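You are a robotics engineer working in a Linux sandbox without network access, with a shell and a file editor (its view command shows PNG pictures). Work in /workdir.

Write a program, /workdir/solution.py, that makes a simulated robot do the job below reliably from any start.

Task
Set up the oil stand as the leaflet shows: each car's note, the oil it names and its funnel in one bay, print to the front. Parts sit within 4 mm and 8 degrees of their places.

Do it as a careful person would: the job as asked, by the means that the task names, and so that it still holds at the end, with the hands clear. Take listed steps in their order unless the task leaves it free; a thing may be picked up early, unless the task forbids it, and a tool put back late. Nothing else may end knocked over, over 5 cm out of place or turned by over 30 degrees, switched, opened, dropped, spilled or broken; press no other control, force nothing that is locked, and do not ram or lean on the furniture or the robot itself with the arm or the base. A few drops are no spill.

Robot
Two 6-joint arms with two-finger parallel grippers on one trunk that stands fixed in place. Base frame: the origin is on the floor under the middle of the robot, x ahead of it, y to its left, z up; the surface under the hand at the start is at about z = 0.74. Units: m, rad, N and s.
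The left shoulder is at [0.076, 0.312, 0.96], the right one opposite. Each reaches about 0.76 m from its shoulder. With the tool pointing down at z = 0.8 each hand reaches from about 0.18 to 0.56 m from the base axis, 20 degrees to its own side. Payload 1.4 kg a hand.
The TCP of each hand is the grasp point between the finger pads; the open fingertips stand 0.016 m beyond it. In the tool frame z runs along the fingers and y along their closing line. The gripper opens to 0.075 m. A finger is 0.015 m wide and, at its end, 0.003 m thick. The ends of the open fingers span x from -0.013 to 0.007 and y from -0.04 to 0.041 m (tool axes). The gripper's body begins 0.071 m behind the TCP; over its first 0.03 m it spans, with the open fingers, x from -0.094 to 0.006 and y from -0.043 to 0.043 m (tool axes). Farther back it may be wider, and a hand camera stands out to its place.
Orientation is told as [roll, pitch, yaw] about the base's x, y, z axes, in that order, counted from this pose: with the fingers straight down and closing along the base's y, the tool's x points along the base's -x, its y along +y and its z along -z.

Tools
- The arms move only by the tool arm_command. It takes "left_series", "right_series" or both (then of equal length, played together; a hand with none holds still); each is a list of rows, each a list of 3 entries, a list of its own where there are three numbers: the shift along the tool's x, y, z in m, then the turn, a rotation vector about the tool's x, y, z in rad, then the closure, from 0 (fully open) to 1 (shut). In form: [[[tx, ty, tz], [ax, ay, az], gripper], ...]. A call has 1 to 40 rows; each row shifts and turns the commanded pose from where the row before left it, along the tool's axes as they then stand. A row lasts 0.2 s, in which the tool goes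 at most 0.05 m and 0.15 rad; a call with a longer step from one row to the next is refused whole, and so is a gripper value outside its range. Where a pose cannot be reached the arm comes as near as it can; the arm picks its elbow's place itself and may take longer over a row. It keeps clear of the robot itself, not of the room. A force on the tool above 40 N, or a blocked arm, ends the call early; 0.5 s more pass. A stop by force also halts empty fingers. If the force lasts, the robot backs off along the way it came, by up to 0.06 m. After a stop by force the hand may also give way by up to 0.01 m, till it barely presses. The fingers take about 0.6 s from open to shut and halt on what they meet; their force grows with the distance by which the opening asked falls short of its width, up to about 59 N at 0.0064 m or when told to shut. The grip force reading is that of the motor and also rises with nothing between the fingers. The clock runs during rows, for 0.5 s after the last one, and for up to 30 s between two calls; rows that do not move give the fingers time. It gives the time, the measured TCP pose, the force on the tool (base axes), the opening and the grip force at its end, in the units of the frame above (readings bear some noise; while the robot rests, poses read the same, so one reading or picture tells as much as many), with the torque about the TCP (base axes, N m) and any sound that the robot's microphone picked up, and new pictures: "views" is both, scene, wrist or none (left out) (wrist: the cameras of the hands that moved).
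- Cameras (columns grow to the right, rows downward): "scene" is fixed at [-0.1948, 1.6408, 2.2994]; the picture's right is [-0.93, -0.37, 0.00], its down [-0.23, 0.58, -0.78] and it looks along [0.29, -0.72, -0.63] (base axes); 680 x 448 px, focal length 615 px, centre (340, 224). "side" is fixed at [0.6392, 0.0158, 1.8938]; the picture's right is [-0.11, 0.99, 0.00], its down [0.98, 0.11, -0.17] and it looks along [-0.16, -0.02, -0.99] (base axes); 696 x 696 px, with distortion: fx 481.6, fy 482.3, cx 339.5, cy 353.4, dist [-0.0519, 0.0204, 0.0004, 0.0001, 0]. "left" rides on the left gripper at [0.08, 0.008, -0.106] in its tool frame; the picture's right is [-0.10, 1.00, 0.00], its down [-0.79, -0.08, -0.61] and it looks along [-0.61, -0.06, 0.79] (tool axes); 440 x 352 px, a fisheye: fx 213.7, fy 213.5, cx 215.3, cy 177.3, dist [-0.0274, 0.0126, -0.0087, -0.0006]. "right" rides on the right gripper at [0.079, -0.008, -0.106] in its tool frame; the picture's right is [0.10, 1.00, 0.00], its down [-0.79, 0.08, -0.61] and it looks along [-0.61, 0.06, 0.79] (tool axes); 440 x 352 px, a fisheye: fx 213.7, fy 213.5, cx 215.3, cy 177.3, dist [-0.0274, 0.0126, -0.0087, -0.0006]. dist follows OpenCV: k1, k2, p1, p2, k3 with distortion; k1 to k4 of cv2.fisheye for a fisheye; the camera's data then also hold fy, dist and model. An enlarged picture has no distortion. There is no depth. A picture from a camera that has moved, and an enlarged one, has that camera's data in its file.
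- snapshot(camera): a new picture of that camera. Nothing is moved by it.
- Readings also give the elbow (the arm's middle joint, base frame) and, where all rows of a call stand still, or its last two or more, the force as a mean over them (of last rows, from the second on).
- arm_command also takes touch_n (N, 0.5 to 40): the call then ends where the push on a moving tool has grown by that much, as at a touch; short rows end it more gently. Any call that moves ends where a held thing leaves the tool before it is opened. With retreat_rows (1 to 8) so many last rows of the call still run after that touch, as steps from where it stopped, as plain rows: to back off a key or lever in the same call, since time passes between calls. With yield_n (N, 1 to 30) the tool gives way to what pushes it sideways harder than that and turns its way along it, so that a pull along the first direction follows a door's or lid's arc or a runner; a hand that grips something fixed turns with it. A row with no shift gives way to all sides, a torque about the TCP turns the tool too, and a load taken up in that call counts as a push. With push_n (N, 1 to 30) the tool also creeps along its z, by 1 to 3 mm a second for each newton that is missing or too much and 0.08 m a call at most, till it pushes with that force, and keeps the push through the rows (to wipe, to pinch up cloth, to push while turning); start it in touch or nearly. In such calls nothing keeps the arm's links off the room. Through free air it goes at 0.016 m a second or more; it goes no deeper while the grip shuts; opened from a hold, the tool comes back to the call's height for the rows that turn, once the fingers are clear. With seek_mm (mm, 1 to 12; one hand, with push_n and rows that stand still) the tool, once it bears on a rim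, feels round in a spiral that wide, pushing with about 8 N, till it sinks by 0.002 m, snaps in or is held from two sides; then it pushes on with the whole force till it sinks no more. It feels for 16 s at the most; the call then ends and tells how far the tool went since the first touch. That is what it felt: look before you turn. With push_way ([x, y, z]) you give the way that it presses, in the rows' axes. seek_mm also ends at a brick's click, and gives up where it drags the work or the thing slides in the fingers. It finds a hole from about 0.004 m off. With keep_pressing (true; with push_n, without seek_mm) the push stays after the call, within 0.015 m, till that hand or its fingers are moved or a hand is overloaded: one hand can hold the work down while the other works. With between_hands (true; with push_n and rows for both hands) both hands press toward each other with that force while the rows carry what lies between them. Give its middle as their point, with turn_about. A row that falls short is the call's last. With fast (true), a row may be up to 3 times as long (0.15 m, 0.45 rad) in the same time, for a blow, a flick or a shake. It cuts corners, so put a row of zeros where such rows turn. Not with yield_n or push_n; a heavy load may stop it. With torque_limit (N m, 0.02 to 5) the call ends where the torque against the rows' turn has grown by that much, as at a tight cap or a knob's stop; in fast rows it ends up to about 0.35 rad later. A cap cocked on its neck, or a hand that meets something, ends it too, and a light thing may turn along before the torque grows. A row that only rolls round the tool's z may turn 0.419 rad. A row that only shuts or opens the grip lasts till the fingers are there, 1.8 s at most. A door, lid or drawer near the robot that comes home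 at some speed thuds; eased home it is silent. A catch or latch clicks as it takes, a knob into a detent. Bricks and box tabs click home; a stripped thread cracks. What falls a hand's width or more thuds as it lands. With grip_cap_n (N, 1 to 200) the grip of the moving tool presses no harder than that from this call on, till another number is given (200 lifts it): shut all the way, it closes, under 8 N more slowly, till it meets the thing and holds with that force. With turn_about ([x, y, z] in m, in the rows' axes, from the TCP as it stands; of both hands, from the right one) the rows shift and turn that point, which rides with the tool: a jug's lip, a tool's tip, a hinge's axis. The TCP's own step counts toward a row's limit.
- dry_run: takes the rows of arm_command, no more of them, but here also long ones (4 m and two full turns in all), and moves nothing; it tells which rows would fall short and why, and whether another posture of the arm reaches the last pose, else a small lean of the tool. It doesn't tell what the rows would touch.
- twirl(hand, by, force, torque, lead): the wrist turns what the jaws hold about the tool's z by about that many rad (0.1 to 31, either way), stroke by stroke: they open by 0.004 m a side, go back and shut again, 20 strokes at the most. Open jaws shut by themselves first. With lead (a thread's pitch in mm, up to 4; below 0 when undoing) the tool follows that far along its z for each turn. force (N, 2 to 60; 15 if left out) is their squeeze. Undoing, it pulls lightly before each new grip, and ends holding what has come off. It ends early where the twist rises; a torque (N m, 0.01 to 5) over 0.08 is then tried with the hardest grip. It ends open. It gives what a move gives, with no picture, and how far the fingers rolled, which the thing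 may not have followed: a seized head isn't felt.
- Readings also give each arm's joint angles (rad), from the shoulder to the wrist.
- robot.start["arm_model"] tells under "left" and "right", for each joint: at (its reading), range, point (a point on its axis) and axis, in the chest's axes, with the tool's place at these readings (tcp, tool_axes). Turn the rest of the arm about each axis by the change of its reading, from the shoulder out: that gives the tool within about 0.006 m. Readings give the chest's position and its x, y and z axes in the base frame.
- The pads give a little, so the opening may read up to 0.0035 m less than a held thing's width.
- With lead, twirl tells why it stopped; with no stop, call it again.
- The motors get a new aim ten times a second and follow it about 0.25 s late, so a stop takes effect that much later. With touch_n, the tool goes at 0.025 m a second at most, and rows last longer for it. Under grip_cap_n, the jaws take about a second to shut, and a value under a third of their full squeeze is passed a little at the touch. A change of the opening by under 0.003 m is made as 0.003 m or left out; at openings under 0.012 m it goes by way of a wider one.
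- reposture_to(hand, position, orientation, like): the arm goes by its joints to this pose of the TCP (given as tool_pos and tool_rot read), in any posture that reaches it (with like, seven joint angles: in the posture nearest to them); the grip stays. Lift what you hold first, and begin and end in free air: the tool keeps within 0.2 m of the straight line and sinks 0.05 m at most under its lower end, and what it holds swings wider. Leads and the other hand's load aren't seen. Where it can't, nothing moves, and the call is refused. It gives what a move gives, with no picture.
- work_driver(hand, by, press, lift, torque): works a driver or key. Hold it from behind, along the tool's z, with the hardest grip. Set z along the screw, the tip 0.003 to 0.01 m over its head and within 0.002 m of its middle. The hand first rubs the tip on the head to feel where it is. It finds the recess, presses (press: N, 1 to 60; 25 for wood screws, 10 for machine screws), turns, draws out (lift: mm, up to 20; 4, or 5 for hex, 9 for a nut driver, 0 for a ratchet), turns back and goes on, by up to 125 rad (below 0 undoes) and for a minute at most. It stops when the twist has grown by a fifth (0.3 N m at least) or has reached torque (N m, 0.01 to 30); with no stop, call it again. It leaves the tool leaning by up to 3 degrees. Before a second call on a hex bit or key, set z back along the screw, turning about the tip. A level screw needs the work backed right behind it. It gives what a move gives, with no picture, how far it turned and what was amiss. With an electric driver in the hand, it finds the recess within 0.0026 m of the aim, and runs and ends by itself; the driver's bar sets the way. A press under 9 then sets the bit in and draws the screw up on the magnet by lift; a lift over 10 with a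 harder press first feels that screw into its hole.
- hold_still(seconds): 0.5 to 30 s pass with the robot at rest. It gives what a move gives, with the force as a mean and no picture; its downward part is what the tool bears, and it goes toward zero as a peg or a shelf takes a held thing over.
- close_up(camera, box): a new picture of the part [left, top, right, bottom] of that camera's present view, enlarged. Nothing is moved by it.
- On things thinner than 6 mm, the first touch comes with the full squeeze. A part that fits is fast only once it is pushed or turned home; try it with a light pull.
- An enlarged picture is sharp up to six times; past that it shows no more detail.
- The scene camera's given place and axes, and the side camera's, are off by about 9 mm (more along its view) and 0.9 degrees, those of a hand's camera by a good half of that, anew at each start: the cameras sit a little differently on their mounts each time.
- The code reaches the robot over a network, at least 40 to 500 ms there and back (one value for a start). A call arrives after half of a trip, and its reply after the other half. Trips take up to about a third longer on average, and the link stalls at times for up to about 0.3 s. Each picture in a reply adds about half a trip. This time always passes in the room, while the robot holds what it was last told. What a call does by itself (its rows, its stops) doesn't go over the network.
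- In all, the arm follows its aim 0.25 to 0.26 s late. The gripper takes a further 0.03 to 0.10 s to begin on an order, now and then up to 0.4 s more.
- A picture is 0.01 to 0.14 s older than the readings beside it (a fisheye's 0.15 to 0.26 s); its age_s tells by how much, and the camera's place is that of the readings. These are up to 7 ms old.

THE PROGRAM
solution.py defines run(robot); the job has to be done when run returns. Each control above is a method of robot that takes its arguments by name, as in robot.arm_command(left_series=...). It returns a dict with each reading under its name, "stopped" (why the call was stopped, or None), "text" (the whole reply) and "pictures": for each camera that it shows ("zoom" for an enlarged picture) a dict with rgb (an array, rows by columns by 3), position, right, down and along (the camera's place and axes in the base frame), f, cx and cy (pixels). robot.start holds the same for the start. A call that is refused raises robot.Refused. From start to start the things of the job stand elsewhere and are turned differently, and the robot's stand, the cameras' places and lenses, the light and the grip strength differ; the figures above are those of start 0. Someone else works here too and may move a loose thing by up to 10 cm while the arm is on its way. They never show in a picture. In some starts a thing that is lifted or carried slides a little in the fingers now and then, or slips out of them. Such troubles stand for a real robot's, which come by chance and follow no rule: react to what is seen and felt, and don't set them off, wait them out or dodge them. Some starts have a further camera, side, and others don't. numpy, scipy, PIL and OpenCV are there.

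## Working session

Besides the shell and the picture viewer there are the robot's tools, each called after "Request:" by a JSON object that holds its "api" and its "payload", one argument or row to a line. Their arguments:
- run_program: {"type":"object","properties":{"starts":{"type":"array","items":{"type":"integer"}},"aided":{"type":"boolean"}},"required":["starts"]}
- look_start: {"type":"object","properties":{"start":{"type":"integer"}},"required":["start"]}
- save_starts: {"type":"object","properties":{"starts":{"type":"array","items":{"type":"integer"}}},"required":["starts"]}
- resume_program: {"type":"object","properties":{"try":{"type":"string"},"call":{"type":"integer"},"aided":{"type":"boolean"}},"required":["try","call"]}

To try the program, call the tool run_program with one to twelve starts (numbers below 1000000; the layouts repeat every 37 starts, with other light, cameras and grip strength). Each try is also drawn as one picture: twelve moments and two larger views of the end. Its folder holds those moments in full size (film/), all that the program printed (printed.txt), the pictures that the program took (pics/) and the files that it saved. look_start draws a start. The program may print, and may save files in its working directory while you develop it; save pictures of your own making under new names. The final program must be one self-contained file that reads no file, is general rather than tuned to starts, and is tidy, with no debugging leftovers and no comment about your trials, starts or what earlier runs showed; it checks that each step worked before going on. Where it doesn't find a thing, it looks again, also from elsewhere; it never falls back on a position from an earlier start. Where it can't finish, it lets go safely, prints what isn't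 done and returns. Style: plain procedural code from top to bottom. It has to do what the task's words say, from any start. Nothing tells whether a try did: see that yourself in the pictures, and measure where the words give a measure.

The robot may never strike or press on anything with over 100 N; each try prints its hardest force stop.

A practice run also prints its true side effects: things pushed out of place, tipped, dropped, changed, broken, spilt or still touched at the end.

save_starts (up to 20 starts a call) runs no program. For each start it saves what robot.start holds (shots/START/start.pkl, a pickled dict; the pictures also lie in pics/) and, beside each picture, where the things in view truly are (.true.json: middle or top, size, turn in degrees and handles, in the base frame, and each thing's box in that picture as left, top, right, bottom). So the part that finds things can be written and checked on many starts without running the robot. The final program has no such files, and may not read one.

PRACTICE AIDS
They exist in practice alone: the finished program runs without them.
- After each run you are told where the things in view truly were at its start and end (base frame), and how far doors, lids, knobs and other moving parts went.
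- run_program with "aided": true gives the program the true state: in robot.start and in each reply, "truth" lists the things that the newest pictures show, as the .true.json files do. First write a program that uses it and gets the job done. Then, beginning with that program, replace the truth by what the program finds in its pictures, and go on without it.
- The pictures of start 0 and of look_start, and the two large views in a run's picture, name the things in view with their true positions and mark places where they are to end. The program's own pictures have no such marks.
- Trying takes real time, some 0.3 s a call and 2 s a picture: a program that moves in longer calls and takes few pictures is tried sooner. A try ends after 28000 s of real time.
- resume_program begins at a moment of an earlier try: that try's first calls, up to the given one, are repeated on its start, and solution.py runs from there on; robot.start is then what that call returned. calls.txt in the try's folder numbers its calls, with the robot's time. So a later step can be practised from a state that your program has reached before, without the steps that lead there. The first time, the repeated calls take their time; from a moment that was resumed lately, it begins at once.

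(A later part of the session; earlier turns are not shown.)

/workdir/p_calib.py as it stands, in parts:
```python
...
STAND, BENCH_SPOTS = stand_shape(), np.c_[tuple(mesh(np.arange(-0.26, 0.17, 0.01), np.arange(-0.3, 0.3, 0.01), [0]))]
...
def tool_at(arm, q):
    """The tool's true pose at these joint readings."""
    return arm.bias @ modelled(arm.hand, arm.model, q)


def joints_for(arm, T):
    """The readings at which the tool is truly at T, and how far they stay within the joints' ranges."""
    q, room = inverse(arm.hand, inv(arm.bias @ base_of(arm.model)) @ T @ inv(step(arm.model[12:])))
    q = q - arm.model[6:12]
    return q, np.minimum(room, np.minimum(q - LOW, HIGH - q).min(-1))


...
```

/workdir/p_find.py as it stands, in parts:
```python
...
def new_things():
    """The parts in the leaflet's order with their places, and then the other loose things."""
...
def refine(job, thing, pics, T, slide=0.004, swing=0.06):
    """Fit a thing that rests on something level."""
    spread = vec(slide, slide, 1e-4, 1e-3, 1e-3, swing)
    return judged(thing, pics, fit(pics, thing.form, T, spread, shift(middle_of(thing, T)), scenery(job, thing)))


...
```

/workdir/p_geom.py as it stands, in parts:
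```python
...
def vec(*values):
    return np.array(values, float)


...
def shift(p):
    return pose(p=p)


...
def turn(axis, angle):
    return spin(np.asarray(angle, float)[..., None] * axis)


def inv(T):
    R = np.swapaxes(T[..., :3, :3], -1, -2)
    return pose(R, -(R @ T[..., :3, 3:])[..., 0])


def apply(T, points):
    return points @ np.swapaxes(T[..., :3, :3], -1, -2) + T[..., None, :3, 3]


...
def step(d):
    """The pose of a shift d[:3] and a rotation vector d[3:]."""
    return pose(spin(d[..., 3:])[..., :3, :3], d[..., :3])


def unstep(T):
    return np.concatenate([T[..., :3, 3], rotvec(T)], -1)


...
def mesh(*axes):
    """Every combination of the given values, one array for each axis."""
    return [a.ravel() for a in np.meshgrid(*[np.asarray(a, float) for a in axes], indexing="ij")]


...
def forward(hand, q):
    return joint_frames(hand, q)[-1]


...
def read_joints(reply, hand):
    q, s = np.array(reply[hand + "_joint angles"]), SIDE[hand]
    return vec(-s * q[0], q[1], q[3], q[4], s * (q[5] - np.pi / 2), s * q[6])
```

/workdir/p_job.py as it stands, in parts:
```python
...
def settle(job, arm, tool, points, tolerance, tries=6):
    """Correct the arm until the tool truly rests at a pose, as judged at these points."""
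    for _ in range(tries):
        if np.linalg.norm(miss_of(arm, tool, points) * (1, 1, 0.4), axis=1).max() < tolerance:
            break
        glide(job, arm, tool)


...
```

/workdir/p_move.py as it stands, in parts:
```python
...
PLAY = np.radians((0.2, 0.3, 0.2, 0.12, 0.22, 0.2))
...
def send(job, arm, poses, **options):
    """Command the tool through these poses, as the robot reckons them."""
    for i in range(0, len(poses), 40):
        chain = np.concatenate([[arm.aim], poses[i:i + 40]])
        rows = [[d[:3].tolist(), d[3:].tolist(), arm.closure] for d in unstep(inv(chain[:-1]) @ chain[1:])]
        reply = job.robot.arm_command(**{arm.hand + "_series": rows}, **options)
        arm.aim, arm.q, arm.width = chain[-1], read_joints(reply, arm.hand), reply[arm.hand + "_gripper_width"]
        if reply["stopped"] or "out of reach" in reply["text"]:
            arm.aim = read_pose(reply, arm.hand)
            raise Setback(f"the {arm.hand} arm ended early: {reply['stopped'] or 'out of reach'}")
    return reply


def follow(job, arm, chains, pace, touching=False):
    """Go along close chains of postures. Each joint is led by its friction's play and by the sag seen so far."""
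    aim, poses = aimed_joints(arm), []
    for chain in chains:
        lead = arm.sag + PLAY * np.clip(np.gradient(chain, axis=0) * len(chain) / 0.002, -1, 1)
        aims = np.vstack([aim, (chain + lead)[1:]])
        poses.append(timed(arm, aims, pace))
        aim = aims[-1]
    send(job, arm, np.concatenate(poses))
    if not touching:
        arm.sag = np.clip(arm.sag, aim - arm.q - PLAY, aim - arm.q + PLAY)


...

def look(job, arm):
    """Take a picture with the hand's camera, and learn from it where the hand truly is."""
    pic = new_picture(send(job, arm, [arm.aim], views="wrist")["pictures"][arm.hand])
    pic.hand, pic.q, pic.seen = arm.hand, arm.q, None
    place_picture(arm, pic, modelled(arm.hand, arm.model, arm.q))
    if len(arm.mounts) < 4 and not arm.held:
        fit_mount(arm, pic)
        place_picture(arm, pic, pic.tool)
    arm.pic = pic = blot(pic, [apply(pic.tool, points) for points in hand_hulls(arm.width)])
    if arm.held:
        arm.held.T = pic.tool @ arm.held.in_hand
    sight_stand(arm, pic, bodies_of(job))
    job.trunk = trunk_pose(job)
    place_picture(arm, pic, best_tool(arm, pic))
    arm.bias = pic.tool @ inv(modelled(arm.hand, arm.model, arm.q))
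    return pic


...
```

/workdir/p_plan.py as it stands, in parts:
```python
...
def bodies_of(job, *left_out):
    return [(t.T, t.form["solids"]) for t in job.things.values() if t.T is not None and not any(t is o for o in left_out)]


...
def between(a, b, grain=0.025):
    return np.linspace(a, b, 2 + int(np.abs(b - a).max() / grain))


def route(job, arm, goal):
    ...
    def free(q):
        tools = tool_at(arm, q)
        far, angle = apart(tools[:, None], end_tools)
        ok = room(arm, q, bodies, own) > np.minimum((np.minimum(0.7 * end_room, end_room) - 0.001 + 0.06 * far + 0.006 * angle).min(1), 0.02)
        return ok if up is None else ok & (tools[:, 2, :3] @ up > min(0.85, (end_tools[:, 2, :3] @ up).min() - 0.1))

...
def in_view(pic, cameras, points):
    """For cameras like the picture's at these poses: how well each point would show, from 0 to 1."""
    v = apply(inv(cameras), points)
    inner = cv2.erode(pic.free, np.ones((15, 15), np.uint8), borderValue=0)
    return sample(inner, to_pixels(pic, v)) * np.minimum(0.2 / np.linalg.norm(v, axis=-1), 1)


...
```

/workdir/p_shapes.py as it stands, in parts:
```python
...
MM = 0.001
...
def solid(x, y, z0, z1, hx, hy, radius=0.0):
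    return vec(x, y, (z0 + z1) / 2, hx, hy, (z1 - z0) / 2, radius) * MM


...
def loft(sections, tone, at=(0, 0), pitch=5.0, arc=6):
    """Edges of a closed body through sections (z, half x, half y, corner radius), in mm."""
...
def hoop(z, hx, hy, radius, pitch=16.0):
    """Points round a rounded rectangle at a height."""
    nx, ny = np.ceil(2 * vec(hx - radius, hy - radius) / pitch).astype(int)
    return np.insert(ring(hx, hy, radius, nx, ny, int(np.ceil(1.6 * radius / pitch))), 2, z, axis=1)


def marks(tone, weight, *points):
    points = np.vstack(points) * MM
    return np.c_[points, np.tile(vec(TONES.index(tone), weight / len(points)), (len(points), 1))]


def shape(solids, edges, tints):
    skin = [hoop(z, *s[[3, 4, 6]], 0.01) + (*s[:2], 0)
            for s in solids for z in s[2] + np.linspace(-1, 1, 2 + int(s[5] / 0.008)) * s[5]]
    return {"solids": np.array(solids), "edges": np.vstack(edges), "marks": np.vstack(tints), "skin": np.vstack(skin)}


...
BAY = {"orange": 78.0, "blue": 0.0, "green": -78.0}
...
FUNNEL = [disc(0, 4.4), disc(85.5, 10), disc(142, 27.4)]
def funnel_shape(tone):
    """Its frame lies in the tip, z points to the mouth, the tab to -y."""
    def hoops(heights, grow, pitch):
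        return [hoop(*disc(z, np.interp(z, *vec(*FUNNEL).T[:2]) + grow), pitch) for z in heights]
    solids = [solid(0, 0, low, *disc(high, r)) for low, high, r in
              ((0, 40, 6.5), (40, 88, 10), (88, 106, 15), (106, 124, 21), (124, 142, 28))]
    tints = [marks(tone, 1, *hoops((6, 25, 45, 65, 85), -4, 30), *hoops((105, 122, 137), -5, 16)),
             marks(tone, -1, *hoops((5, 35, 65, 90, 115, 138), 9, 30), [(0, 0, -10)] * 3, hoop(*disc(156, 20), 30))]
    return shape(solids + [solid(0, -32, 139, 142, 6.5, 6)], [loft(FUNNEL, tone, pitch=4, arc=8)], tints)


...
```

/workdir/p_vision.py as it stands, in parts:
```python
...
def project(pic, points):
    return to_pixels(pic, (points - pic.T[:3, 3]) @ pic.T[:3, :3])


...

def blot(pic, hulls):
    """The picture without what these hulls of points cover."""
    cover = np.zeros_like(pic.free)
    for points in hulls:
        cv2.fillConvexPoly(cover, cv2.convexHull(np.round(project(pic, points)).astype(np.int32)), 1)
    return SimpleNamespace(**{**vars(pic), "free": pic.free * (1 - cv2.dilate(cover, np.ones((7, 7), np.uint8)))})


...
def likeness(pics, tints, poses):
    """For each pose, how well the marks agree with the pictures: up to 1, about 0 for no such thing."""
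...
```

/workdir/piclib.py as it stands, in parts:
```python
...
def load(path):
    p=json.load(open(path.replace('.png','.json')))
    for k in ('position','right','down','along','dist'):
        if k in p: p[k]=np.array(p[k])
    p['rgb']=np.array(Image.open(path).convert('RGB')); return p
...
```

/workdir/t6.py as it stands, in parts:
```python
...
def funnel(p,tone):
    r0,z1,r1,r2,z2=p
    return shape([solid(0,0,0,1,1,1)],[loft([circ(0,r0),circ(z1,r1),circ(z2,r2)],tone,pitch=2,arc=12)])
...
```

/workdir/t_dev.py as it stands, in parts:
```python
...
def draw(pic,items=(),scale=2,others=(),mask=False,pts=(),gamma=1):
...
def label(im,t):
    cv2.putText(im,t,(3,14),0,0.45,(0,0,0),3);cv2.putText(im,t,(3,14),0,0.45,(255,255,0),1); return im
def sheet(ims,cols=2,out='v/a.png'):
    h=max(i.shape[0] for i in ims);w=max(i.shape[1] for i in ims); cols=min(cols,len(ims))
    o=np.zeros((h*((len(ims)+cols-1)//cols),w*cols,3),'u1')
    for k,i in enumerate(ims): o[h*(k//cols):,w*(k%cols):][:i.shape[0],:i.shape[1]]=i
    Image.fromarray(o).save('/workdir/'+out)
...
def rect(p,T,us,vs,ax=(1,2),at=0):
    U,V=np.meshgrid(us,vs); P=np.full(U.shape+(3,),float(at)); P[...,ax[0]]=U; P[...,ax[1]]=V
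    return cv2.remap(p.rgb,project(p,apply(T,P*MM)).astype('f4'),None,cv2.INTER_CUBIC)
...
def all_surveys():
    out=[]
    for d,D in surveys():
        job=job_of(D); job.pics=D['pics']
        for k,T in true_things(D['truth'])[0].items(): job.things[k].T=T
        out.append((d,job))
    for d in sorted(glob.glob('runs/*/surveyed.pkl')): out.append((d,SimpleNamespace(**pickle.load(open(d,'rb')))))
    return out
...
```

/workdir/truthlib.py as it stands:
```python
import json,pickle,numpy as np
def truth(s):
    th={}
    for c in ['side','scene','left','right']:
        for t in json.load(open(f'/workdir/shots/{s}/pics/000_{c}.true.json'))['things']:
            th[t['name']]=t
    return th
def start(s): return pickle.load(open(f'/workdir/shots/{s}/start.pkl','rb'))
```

```bash
cd /workdir && python - <<'E'
import pickle,numpy as np
np.set_printoptions(precision=1,suppress=True,linewidth=250)
O=pickle.load(open('runs/020_start2/out.pkl','rb'))
for h in ('right','left'):
    c=np.array([o[4] for o in O if o[0]==h][:40]); 
    for r in c.T: print(h,' '.join('%4.1f'%v+('|' if i%8==7 else '') for i,v in enumerate(r)))
rng=np.random.default_rng(0); d=np.array([rng.normal(size=3)*5 for i in range(40)])
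for r in d.T: print('pert ',' '.join('%4.0f'%v+('|' if i%8==7 else '') for i,v in enumerate(r)))
E
sed -n '1,12p;36,44p;52,58p' runs/020_start2/calls.txt
```

```text
right -0.1  0.9  0.9  0.7  0.0 -0.3 -0.7  0.2|  1.1  0.7  0.7  0.4  0.1  0.6 -0.5 -1.2| -0.4  1.4  2.0  2.4  3.8  3.8  4.3  4.9|  5.5  5.5  6.0  6.6  4.9  4.9  6.0  4.8|  3.5  4.4  4.8  5.6  4.5  3.8  4.8  3.0|
right  0.3 -0.0  0.7  0.5  1.7  0.8  1.7  1.1|  1.8  1.7  2.0  1.9  1.9  2.0  3.0  3.5|  4.4  4.9  5.1  5.1  5.6  7.1  7.9  9.6|  8.5  8.6  9.2  9.4  8.2  9.0  8.3  8.8|  8.2  9.9  8.3  8.7  8.0  8.3  8.6  7.8|
right -3.8  0.3 -1.1 -1.0 -2.6 -1.0 -1.4 -1.5| -1.7 -0.8 -1.7 -1.6 -1.6 -1.3 -1.8 -1.8| -0.5  1.1  3.6  4.1  7.8  7.1  9.6  9.6|  8.9  7.8  6.4  7.4  6.9  5.9  6.8  9.2|  4.8  8.7  9.6  7.3  7.6  5.6  9.0  9.0|
left  0.4  0.8  0.9 -0.1  0.8  0.5  1.4  0.6|  1.1  0.3  0.8  1.0  0.6  0.3  1.6  0.6|  1.1  1.6  1.7  2.1  2.3  3.4  3.7  4.0|  2.8  3.3  2.9  4.1  3.9  3.8  4.1  4.4|  4.0  4.4  4.7  5.4  5.1  5.5  5.2  5.5|
left  0.4 -0.3 -0.5 -1.7 -1.6 -1.8  0.2 -0.4| -0.8 -1.5 -1.3 -0.7 -1.1 -1.5 -1.4 -1.2| -1.4 -1.5 -1.7 -1.3 -0.2 -0.1  0.9  1.0|  1.2  0.7  1.7  1.6  1.4  2.1  1.9  2.4|  2.0  2.1  2.2  1.6  2.4  2.1  2.9  2.6|
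left  2.2  2.6  2.4  1.6  2.3  2.4  2.7  1.8|  1.2  2.1  2.1  1.4  1.9  1.6  2.1  0.8|  1.5  0.9  1.3  0.5  0.2  0.5 -0.8 -0.3| -2.9 -2.6 -2.0 -3.1 -2.4 -2.3 -2.2 -0.7| -1.3 -1.6 -1.3 -0.6 -1.7 -0.1 -0.4 -1.2|
pert     1    1    7   -6  -12   -4    2    7|    5   -5   -5    3   -3    7    7   -2|    9   -6   -6    3   -2   -2    8  -11|    5   -7    0   -3   -6    6   -1   -4|    1   -7   -1   -6  -11    1    3    4|
pert    -1   -3    5   -3   -1   -3    5   -3|    0   -2   -1    1   -1   -6    4    7|    7   -0    2   -6   -6    2    7    0|   -3   -3   10   -2    3   -4    8    1|   -3    3   -5   -4    2   -0   -4    4|
pert     3    2   -4    0   -6   -2   -1    2|   -4    1   -1    2    4    8    1   10|    2    3    2   -3    9   -1    3    3|    9    5    1   -5    3    8   -2    5|   -7    5    4    3   -3    1    7    6|
1 4.2 s arm_command
2 7.5 s arm_command
3 14.5 s arm_command
4 15.3 s arm_command
5 16.1 s arm_command
6 18.3 s arm_command
7 19.1 s arm_command
8 21.2 s arm_command
9 22.0 s arm_command
10 24.2 s arm_command
11 25.0 s arm_command
12 27.2 s arm_command
36 67.7 s arm_command
37 68.5 s arm_command
38 74.7 s arm_command
39 75.5 s arm_command
40 81.7 s arm_command
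41 82.5 s arm_command
42 88.7 s arm_command
43 89.4 s arm_command
44 95.6 s arm_command
52 123.5 s arm_command
53 124.3 s arm_command
54 127.1 s arm_command
55 127.9 s arm_command
56 130.7 s arm_command
57 131.5 s arm_command
58 134.2 s arm_command
```

```bash
cd /workdir && cat > t4.py <<'E'
for hand,q0 in (('right',(25,44,44,68,27,68)),('left',(-28,0,120,48,-13,-52))):
    T=forward(hand,np.radians(q0))
    for name,h in (('above',(0,8,16,16,12,8,4,1,0)),('slow',(0,8,16,16,*np.linspace(15,0,25)))):
        P=np.array([shift(x*MM*Z)@T for x in h]); d=unstep(inv(P[:-1])@P[1:])
        for dec in (3,4,5):
            A=T
            for r in d: A=A@step(np.round(r,dec))
            print(hand,name,dec,(A-T)[:3,3]*1e3)
E
./mk t4.py
```

```text
right above 3 [-0.08 -1.95  1.09]
right above 4 [-0.03  0.22  0.03]
right above 5 [-0.02  0.   -0.01]
right slow 3 [ 4.03 12.3  -4.31]
right slow 4 [0.77 0.71 0.87]
right slow 5 [-0.02 -0.07 -0.09]
left above 3 [ 0. -0.  0.]
left above 4 [ 0.01 -0.03 -0.1 ]
left above 5 [ 0.01  0.01 -0.  ]
left slow 3 [ 1.21 -6.42 -7.37]
left slow 4 [ 0.37  0.29 -0.27]
left slow 5 [-0.05 -0.   -0.12]
```

```bash
cd /workdir && cat > t4.py <<'E'
ims=[]
for s in (0,2):
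    job=SimpleNamespace(**pickle.load(open(f'runs/018_start{s}/surveyed.pkl','rb')))
    for c in BAY:
        t=job.things[c+' funnel']; m=apply(t.T,vec(0,0,.135)[None])
        ps=[p for p in job.pics if in_view(p,p.T,m)[0]>0]
        ps.sort(key=lambda p:np.linalg.norm(p.T[:3,3]-m[0]))
        for p in ps[:2]:
            u=project(p,m)[0]; im=draw(p,[],4); x,y=((u+.5)*4).astype(int)
            im=np.pad(im,((160,160),(160,160),(0,0)))[y:y+320,x:x+320].copy(); ims.append(label(im,f'{s} {c} {p.hand}'))
sheet(ims,4)
E
./mk t4.py; python - <<'E'
import sys; sys.path.insert(0,'/workdir')
import truthlib,json
for s in (0,1,2,5,40):
    t=truthlib.truth(s)
    for k in t:
        if 'funnel' in k and 'rail' not in k: print(s,json.dumps(t[k])[:230])
E
```

```text
0 {"name": "small orange funnel", "centre": [0.545, -0.232, 0.76], "size": [0.066, 0.056, 0.142], "yaw": 33.0, "tilt": 81, "foot_top_z": [0.71, 0.81], "box": [265, 192, 319, 210]}
0 {"name": "small blue funnel", "centre": [0.63, -0.232, 0.76], "size": [0.066, 0.056, 0.142], "yaw": 33.0, "tilt": 81, "foot_top_z": [0.71, 0.81], "box": [259, 216, 267, 238]}
0 {"name": "small green funnel", "centre": [0.45, -0.232, 0.76], "size": [0.066, 0.056, 0.142], "yaw": 147.0, "tilt": 81, "foot_top_z": [0.71, 0.81], "box": [276, 157, 330, 179]}
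1 {"name": "small orange funnel", "centre": [0.445, -0.182, 0.76], "size": [0.066, 0.056, 0.142], "yaw": 33.0, "tilt": 81, "foot_top_z": [0.71, 0.81], "box": [106, 146, 175, 177]}
1 {"name": "small blue funnel", "centre": [0.53, -0.182, 0.76], "size": [0.066, 0.056, 0.142], "yaw": 33.0, "tilt": 81, "foot_top_z": [0.71, 0.81], "box": [114, 179, 175, 192]}
1 {"name": "small green funnel", "centre": [0.35, -0.182, 0.76], "size": [0.066, 0.056, 0.142], "yaw": 147.0, "tilt": 81, "foot_top_z": [0.71, 0.81], "box": [96, 99, 178, 136]}
2 {"name": "small orange funnel", "centre": [0.495, -0.232, 0.76], "size": [0.066, 0.056, 0.142], "yaw": 33.0, "tilt": 81, "foot_top_z": [0.71, 0.81], "box": [278, 181, 332, 202]}
2 {"name": "small blue funnel", "centre": [0.58, -0.232, 0.76], "size": [0.066, 0.056, 0.142], "yaw": 33.0, "tilt": 81, "foot_top_z": [0.71, 0.81], "box": [299, 210, 318, 217]}
2 {"name": "small green funnel", "centre": [0.4, -0.232, 0.76], "size": [0.066, 0.056, 0.142], "yaw": 147.0, "tilt": 81, "foot_top_z": [0.71, 0.81], "box": [290, 145, 347, 174]}
5 {"name": "small orange funnel", "centre": [0.495, -0.182, 0.76], "size": [0.066, 0.056, 0.142], "yaw": 33.0, "tilt": 81, "foot_top_z": [0.71, 0.81], "box": [282, 177, 335, 199]}
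5 {"name": "small blue funnel", "centre": [0.58, -0.182, 0.76], "size": [0.066, 0.056, 0.142], "yaw": 33.0, "tilt": 81, "foot_top_z": [0.71, 0.81], "box": [301, 207, 322, 214]}
5 {"name": "small green funnel", "centre": [0.4, -0.182, 0.76], "size": [0.066, 0.056, 0.142], "yaw": 147.0, "tilt": 81, "foot_top_z": [0.71, 0.81], "box": [294, 139, 350, 168]}
40 {"name": "small orange funnel", "centre": [0.445, -0.132, 0.76], "size": [0.066, 0.056, 0.142], "yaw": 33.0, "tilt": 81, "foot_top_z": [0.71, 0.81], "box": [281, 136, 365, 184]}
40 {"name": "small blue funnel", "centre": [0.53, -0.132, 0.76], "size": [0.066, 0.056, 0.142], "yaw": 33.0, "tilt": 81, "foot_top_z": [0.71, 0.81], "box": [267, 184, 343, 216]}
40 {"name": "small green funnel", "centre": [0.35, -0.132, 0.76], "size": [0.066, 0.056, 0.142], "yaw": 147.0, "tilt": 81, "foot_top_z": [0.71, 0.81], "box": [295, 57, 387, 121]}
```

View /workdir/v/a.png

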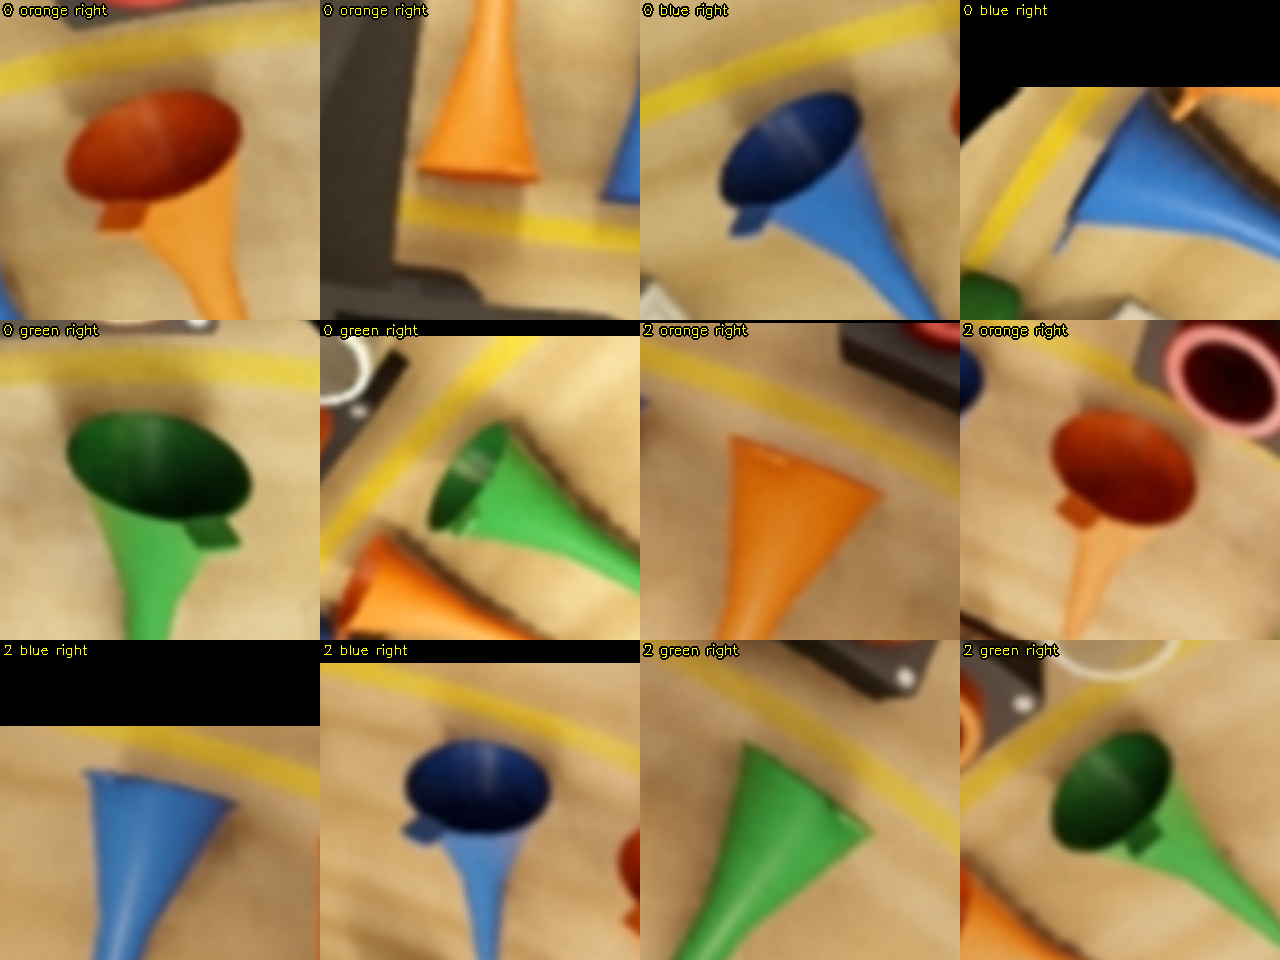

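```bash
cd /workdir && cat > t4.py <<'E'
ims=[]; TH=new_things()
for s in (0,2):
    L=pickle.load(open(f'runs/018_start{s}/log.pkl','rb'))
    L=[l for l in L if l[1]=='drip tray']
    for tag,name,T,T0,pic,_ in [L[i] for i in (0,1,4)]:
        ims.append(label(draw(pic,[(TH[name].form,T0,(255,0,0)),(TH[name].form,T,(0,255,0)),(STAND,np.eye(4),(0,0,255))],1.4,mask=True),f'{s} {tag} {pic.n}'))
sheet(ims,3)
E
./mk t4.py
```

```text
(no output)
```

View /workdir/v/a.png

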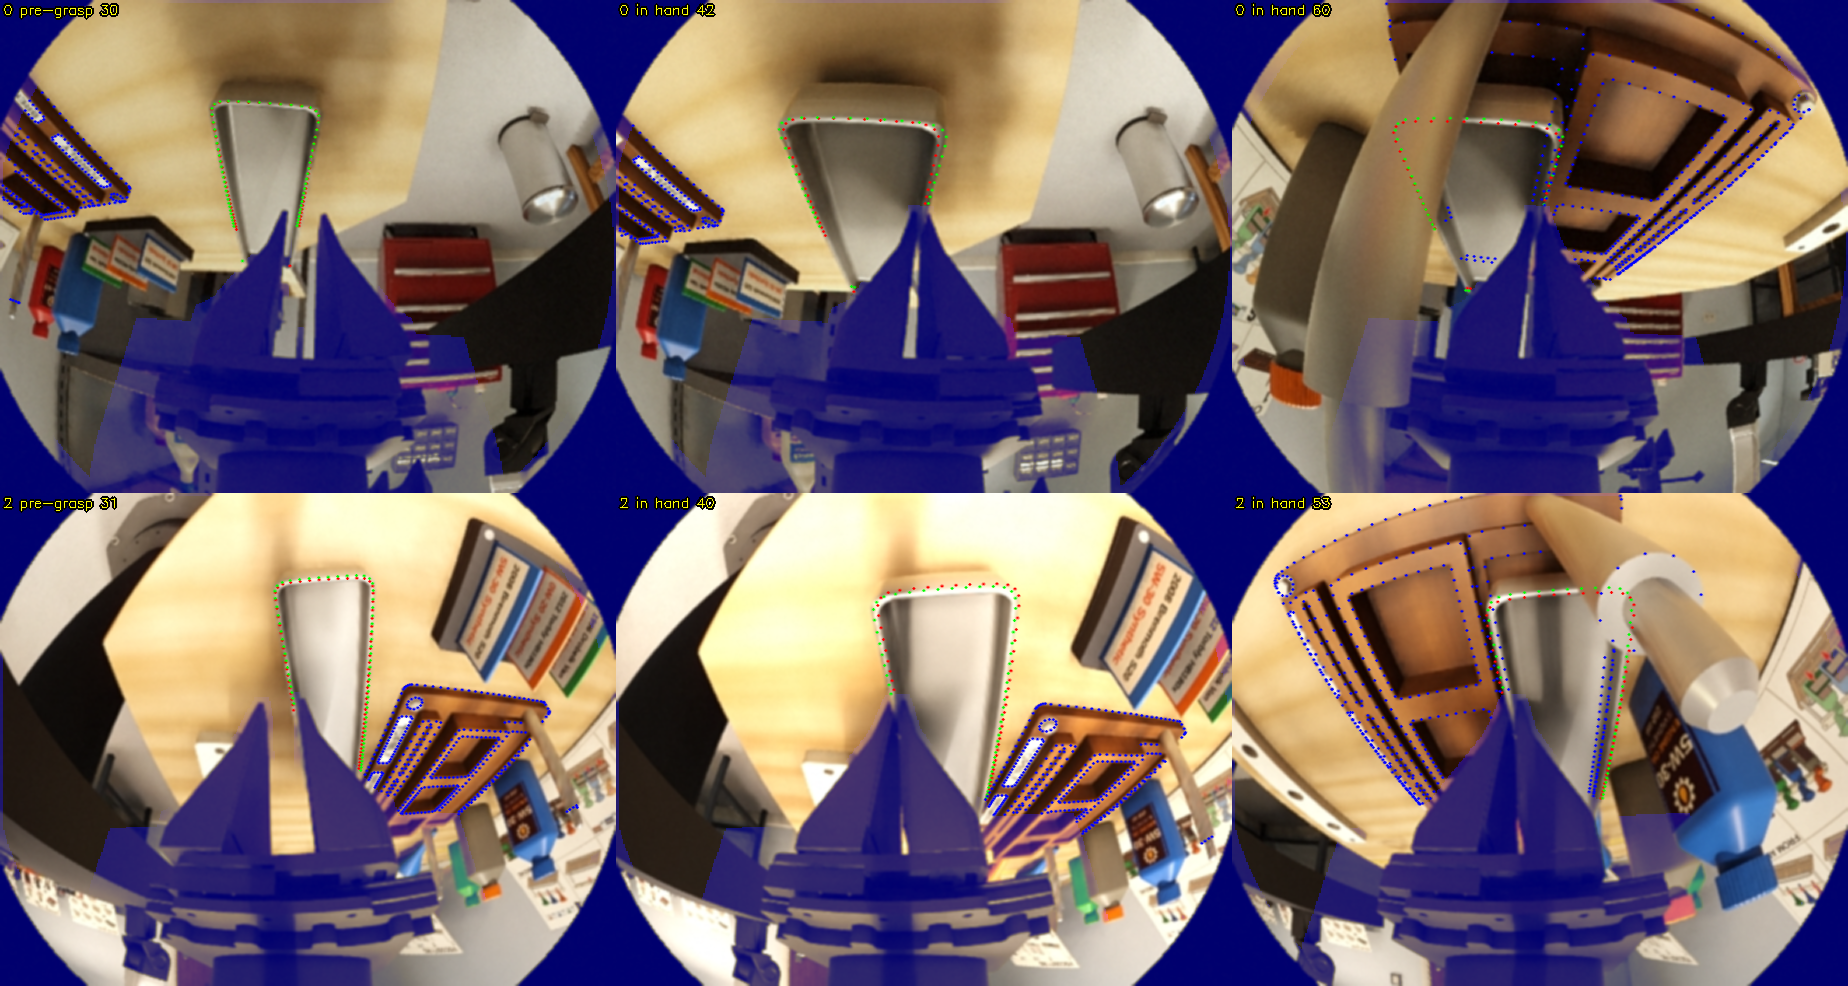

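```bash
cd /workdir && cat > t4.py <<'E'
ims=[]; TH=new_things()
for s in (0,2):
    L=pickle.load(open(f'runs/018_start{s}/log.pkl','rb'))
    L=[l for l in L if l[1]=='drip tray']
    for tag,name,T,T0,pic,_ in [L[i] for i in (0,1,4,-1)]:
        if tag=='pre-grasp': T=T0
        ys=np.arange(-115,115,.2); xs=np.arange(-35,35,.2)
        im=rect(pic,T,xs,ys,(0,1),17.8)
        if project(pic,apply(T,vec(0,-.09,0)[None]))[0,1]>project(pic,apply(T,vec(0,.09,0)[None]))[0,1]: im=im[::-1,::-1]
        im=im[:500].copy()
        for x in (-24.5,-22.5,22.5,24.5): im[::12,int((x+35)*5)]=(255,0,0)
        for y in (-102.5,-100.5): im[int((y+115)*5),::12]=(255,0,0)
        ims.append(label(im,f'{s} {tag} {pic.n}'))
sheet(ims,4)
E
./mk t4.py
```

```text
(no output)
```

View /workdir/v/a.png

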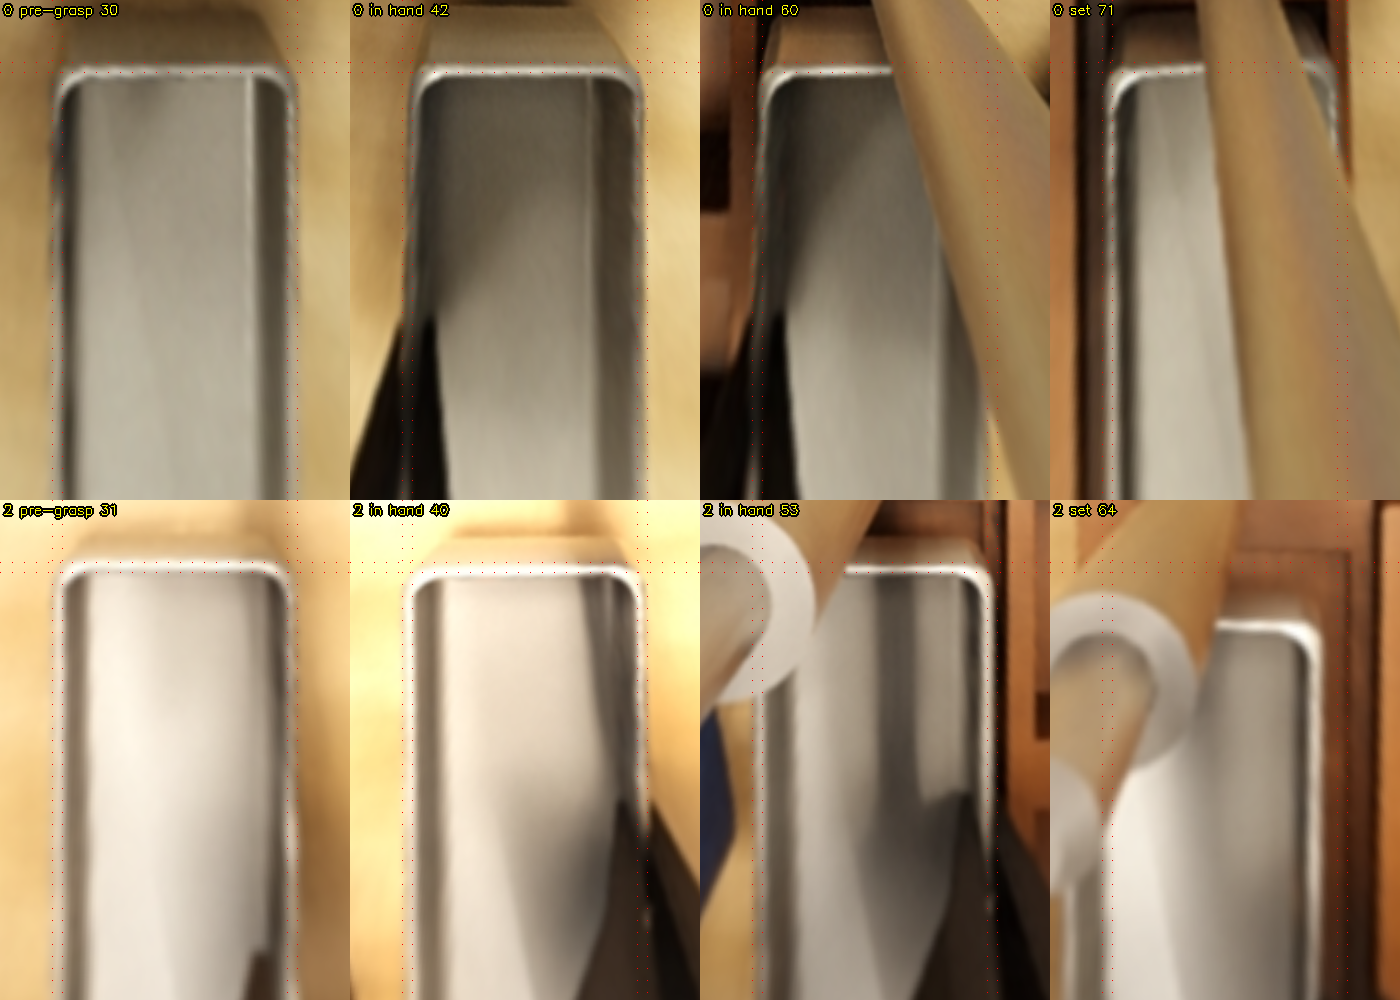

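```bash
cd /workdir && cp -r p_*.py /tmp/ && python - <<'E'
import re
def sub(f,a,b,n=1):
    s=open(f).read(); assert s.count(a)>=1,(f,a); open(f,'w').write(s.replace(a,b))
# ---- moving
sub('p_move.py','''    """Command the tool through these poses, as the robot reckons them."""
    for i in range(0, len(poses), 40):
        chain = np.concatenate([[arm.aim], poses[i:i + 40]])
        rows = [[d[:3].tolist(), d[3:].tolist(), arm.closure] for d in unstep(inv(chain[:-1]) @ chain[1:])]
        reply = job.robot.arm_command(**{arm.hand + "_series": rows}, **options)
        arm.aim, arm.q, arm.width = chain[-1], read_joints(reply, arm.hand), reply[arm.hand + "_gripper_width"]
''','''    """Command the tool through these poses, as the robot reckons them. It takes rows to four decimals."""
    for i in range(0, len(poses), 40):
        aim, rows = arm.aim, []
        for T in poses[i:i + 40]:
            d = unstep(inv(aim) @ T).round(4)
            aim = aim @ step(d)
            rows.append([d[:3].tolist(), d[3:].tolist(), arm.closure])
        reply = job.robot.arm_command(**{arm.hand + "_series": rows}, **options)
        arm.aim, arm.q, arm.width = aim, read_joints(reply, arm.hand), reply[arm.hand + "_gripper_width"]
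''')
sub('p_move.py','''        arm.sag = np.clip(arm.sag, aim - arm.q - PLAY, aim - arm.q + PLAY)
''','''        arm.sag = np.clip(arm.sag + 0.7 * (chains[-1][-1] - arm.q), -0.06, 0.06)
''')
sub('p_move.py','''def look(job, arm):
''','''def settle(job, arm, tool, way, points, tolerance):
    """Bring the tool to rest at a true pose, as judged at some points that belong to it.

    Each try comes in along the same way, so that the joints' friction acts alike in all of them."""
    goal = joints_for(arm, tool)[0]
    back = joints_for(arm, shift(-0.008 * way) @ tool)[0] - goal
    back += PLAY * np.sign(back)
    for _ in range(4):
        follow(job, arm, [between(arm.q, goal + back), between(goal + back, goal)], 0.35)
        miss = apply(tool_at(arm, arm.q) @ inv(tool), points) - points
        if np.linalg.norm(miss * (1, 1, 0.5), axis=1).max() < tolerance:
            break


def look(job, arm):
''')
sub('p_plan.py','np.minimum(0.7 * end_room, end_room)','end_room - 0.3 * np.maximum(end_room, 0)')
sub('p_plan.py','''    return [(t.T, t.form["solids"]) for t in job.things.values() if t.T is not None and not any(t is o for o in left_out)]''',
'''    names = [t.name for t in left_out if t]
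    return [(t.T, t.form["solids"]) for t in job.things.values() if t.T is not None and t.name not in names]''')
# ---- funnel tab
sub('p_shapes.py','''    return shape(solids + [solid(0, -32, 139, 142, 6.5, 6)], [loft(FUNNEL, tone, pitch=4, arc=8)], tints)
''','''    def arc(*offsets):
        return np.c_[tuple(mesh(offsets, (-31, -33.5, -36), [141]))]
    tab = np.vstack([marks(tone, 1, arc(-5.5, -3, 0, 3, 5.5)), marks(tone, -0.5, arc(-11, -8, 8, 11))])
    return {**shape(solids + [solid(0, -32, 139, 142, 6.5, 6)], [loft(FUNNEL, tone, pitch=4, arc=8)], tints), "tab": tab}
''')
sub('p_shapes.py','''for z in heights]
    solids''','''for z in heights]

    solids''')
E
cat > t4.py <<'E'
def find_tab(funnel,pics,T):
    cones=[apply(T,np.vstack([hoop(*s,4) for s in pair])*MM) for pair in zip(FUNNEL,FUNNEL[1:])]
    poses=T@turn(Z,np.radians(np.arange(0,360,1.5)))
    score=likeness([blot(p,cones) for p in pics],funnel.form['tab'],poses)
    score=sum(np.roll(score,k) for k in range(-2,3))/5
    return poses[score.argmax()],score
for d,job in all_surveys():
    TH=new_things(); out=d[5:17]
    for c in BAY:
        t=job.things[c+' funnel']; t.form=TH[t.name].form
        T=refine(job,t,job.pics,t.T).T
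        T2,s=find_tab(t,job.pics,T)
        far=np.roll(s,-s.argmax())[20:-20].max()
        out+=' | %s roll %6.1f score %.2f/%.2f'%(c,np.degrees(np.arctan2(-T2[0,1],-T2[2,1])),s.max(),far)
    print(out)
E
./mk t4.py
```

```text
011_start0/s | orange roll   13.3 score 0.11/0.06 | blue roll  109.2 score 0.04/0.03 | green roll  -20.9 score 0.11/0.06
012_start1/s | orange roll -150.0 score 0.12/0.04 | blue roll    7.1 score 0.03/0.03 | green roll -172.1 score 0.03/0.03
012_start16/ | orange roll   19.4 score 0.12/0.03 | blue roll  -73.7 score 0.04/0.03 | green roll  -28.5 score 0.08/0.04
012_start17/ | orange roll -168.2 score 0.04/0.03 | blue roll -168.3 score 0.04/0.03 | green roll -172.1 score 0.03/0.03
012_start24/ | orange roll -166.7 score 0.03/0.03 | blue roll -171.3 score 0.05/0.05 | green roll -161.5 score 0.04/0.04
012_start27/ | orange roll   19.3 score 0.08/0.05 | blue roll   93.0 score 0.04/0.03 | green roll -170.6 score 0.05/0.04
012_start3/s | orange roll  178.1 score 0.04/0.02 | blue roll   -8.0 score 0.04/0.04 | green roll  -13.3 score 0.15/0.03
012_start40/ | orange roll   14.8 score 0.08/0.06 | blue roll  -70.8 score 0.04/0.04 | green roll  139.4 score 0.05/0.04
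012_start7/s | orange roll -165.2 score 0.06/0.06 | blue roll -171.3 score 0.05/0.04 | green roll    4.9 score 0.05/0.05Traceback (most recent call last):
  File "/workdir/t_run_4759.py", line 1412, in <module>
    T=refine(job,t,job.pics,t.T).T
      ~~~~~~^^^^^^^^^^^^^^^^^^^^
  File "/workdir/t_run_4759.py", line 989, in refine
    return judged(thing, pics, fit(pics, thing.form, T, spread, shift(middle_of(thing, T)), scenery(job, thing)))
                                                                      ~~~~~~~~~^^^^^^^^^^
  File "/workdir/t_run_4759.py", line 977, in middle_of
    return apply(T, thing.form["skin"].mean(0)[None])[..., 0, :]
           ~~~~~^^^^^^^^^^^^^^^^^^^^^^^^^^^^^^^^^^^^^
  File "/workdir/t_run_4759.py", line 49, in apply
    return points @ np.swapaxes(T[..., :3, :3], -1, -2) + T[..., None, :3, 3]
                                ~^^^^^^^^^^^^^
TypeError: 'NoneType' object is not subscriptable
```

```bash
cd /workdir && python - <<'E'
def sub(f,a,b,n=1):
    s=open(f).read(); assert s.count(a)>=1,(f,a); open(f,'w').write(s.replace(a,b))
sub('p_vision.py','def blot(pic, hulls):','def blot(pic, hulls, brush=7):')
sub('p_vision.py','np.ones((7, 7), np.uint8)','np.ones((brush, brush), np.uint8)')
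E
cat > t4.py <<'E'
def find_tab(funnel,pics,T):
    cones=[apply(T,np.vstack([hoop(*s,4) for s in pair])*MM) for pair in zip(FUNNEL,FUNNEL[1:])]
    poses=T@turn(Z,np.radians(np.arange(0,360,1.5)))
    pics=[blot(p,cones,1) for p in pics]
    score=likeness(pics,funnel.form['tab'],poses)
    score=sum(np.roll(score,k) for k in range(-2,3))/5
    return poses[score.argmax()],score,pics
ims=[]
for d,job in all_surveys():
    TH=new_things(); out=d[5:17]
    for c in BAY:
        t=job.things[c+' funnel']; t.form=TH[t.name].form
        if t.T is None: continue
        T=refine(job,t,job.pics,t.T).T
        T2,s,pics=find_tab(t,job.pics,T)
        far=np.roll(s,-s.argmax())[20:-20].max()
        out+=' | %s roll %6.1f score %.2f/%.2f'%(c,np.degrees(np.arctan2(-T2[0,1],-T2[2,1])),s.max(),far)
        m=apply(T,vec(0,0,.135)[None])
        if '018_start0' in d:
          for p in sorted([p for p in pics if in_view(job.pics[0],p.T,m)[0]>0],key=lambda p:np.linalg.norm(p.T[:3,3]-m[0]))[:4]:
            u=project(p,m)[0]; im=draw(p,[],4,mask=True,pts=[(apply(T2,t.form['tab'][:15,:3]),(255,255,255))]); x,y=((u+.5)*4).astype(int)
            im=np.pad(im,((160,160),(160,160),(0,0)))[y:y+320,x:x+320].copy(); ims.append(label(im,f'{c} {p.hand}'))
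    print(out)
sheet(ims,4)
E
./mk t4.py
```

```text
011_start0/s | orange roll   13.3 score 0.32/0.04 | blue roll   11.7 score -0.07/-0.18 | green roll  -17.9 score 0.38/0.03
012_start1/s | orange roll  176.6 score 0.27/0.27 | blue roll   13.2 score 0.06/-0.14 | green roll  -17.9 score 0.36/0.07
012_start16/ | orange roll   16.3 score 0.32/0.25 | blue roll   16.3 score -0.03/-0.15 | green roll  -17.9 score 0.28/0.02
012_start17/ | orange roll   14.8 score 0.29/0.17 | blue roll   13.2 score 0.03/-0.10 | green roll  -16.4 score 0.37/0.08
012_start24/ | orange roll   16.3 score 0.27/0.16 | blue roll  159.9 score -0.04/-0.07 | green roll  -17.9 score 0.30/0.01
012_start27/ | orange roll   13.2 score 0.37/0.14 | blue roll   14.8 score -0.04/-0.15 | green roll  -17.9 score 0.31/0.02
012_start3/s | orange roll   16.3 score 0.28/0.04 | blue roll   13.2 score -0.05/-0.22 | green roll  -13.3 score 0.33/0.00
012_start40/ | orange roll   14.8 score 0.38/0.04 | blue roll   14.8 score -0.02/-0.17 | green roll  -16.4 score 0.33/0.06
012_start7/s | orange roll   11.8 score 0.39/0.01 | blue roll   14.8 score -0.00/-0.23 | green roll  -13.3 score 0.35/0.08
014_start2/s | blue roll  141.9 score -0.05/-0.05 | green roll  -16.3 score 0.38/-0.01
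018_start0/s | orange roll   10.2 score 0.22/0.05 | blue roll   14.8 score -0.03/-0.08 | green roll  -17.9 score 0.27/0.12
018_start2/s | orange roll   11.8 score 0.40/0.09 | blue roll   16.4 score -0.02/-0.14 | green roll  -16.3 score 0.36/0.06
```

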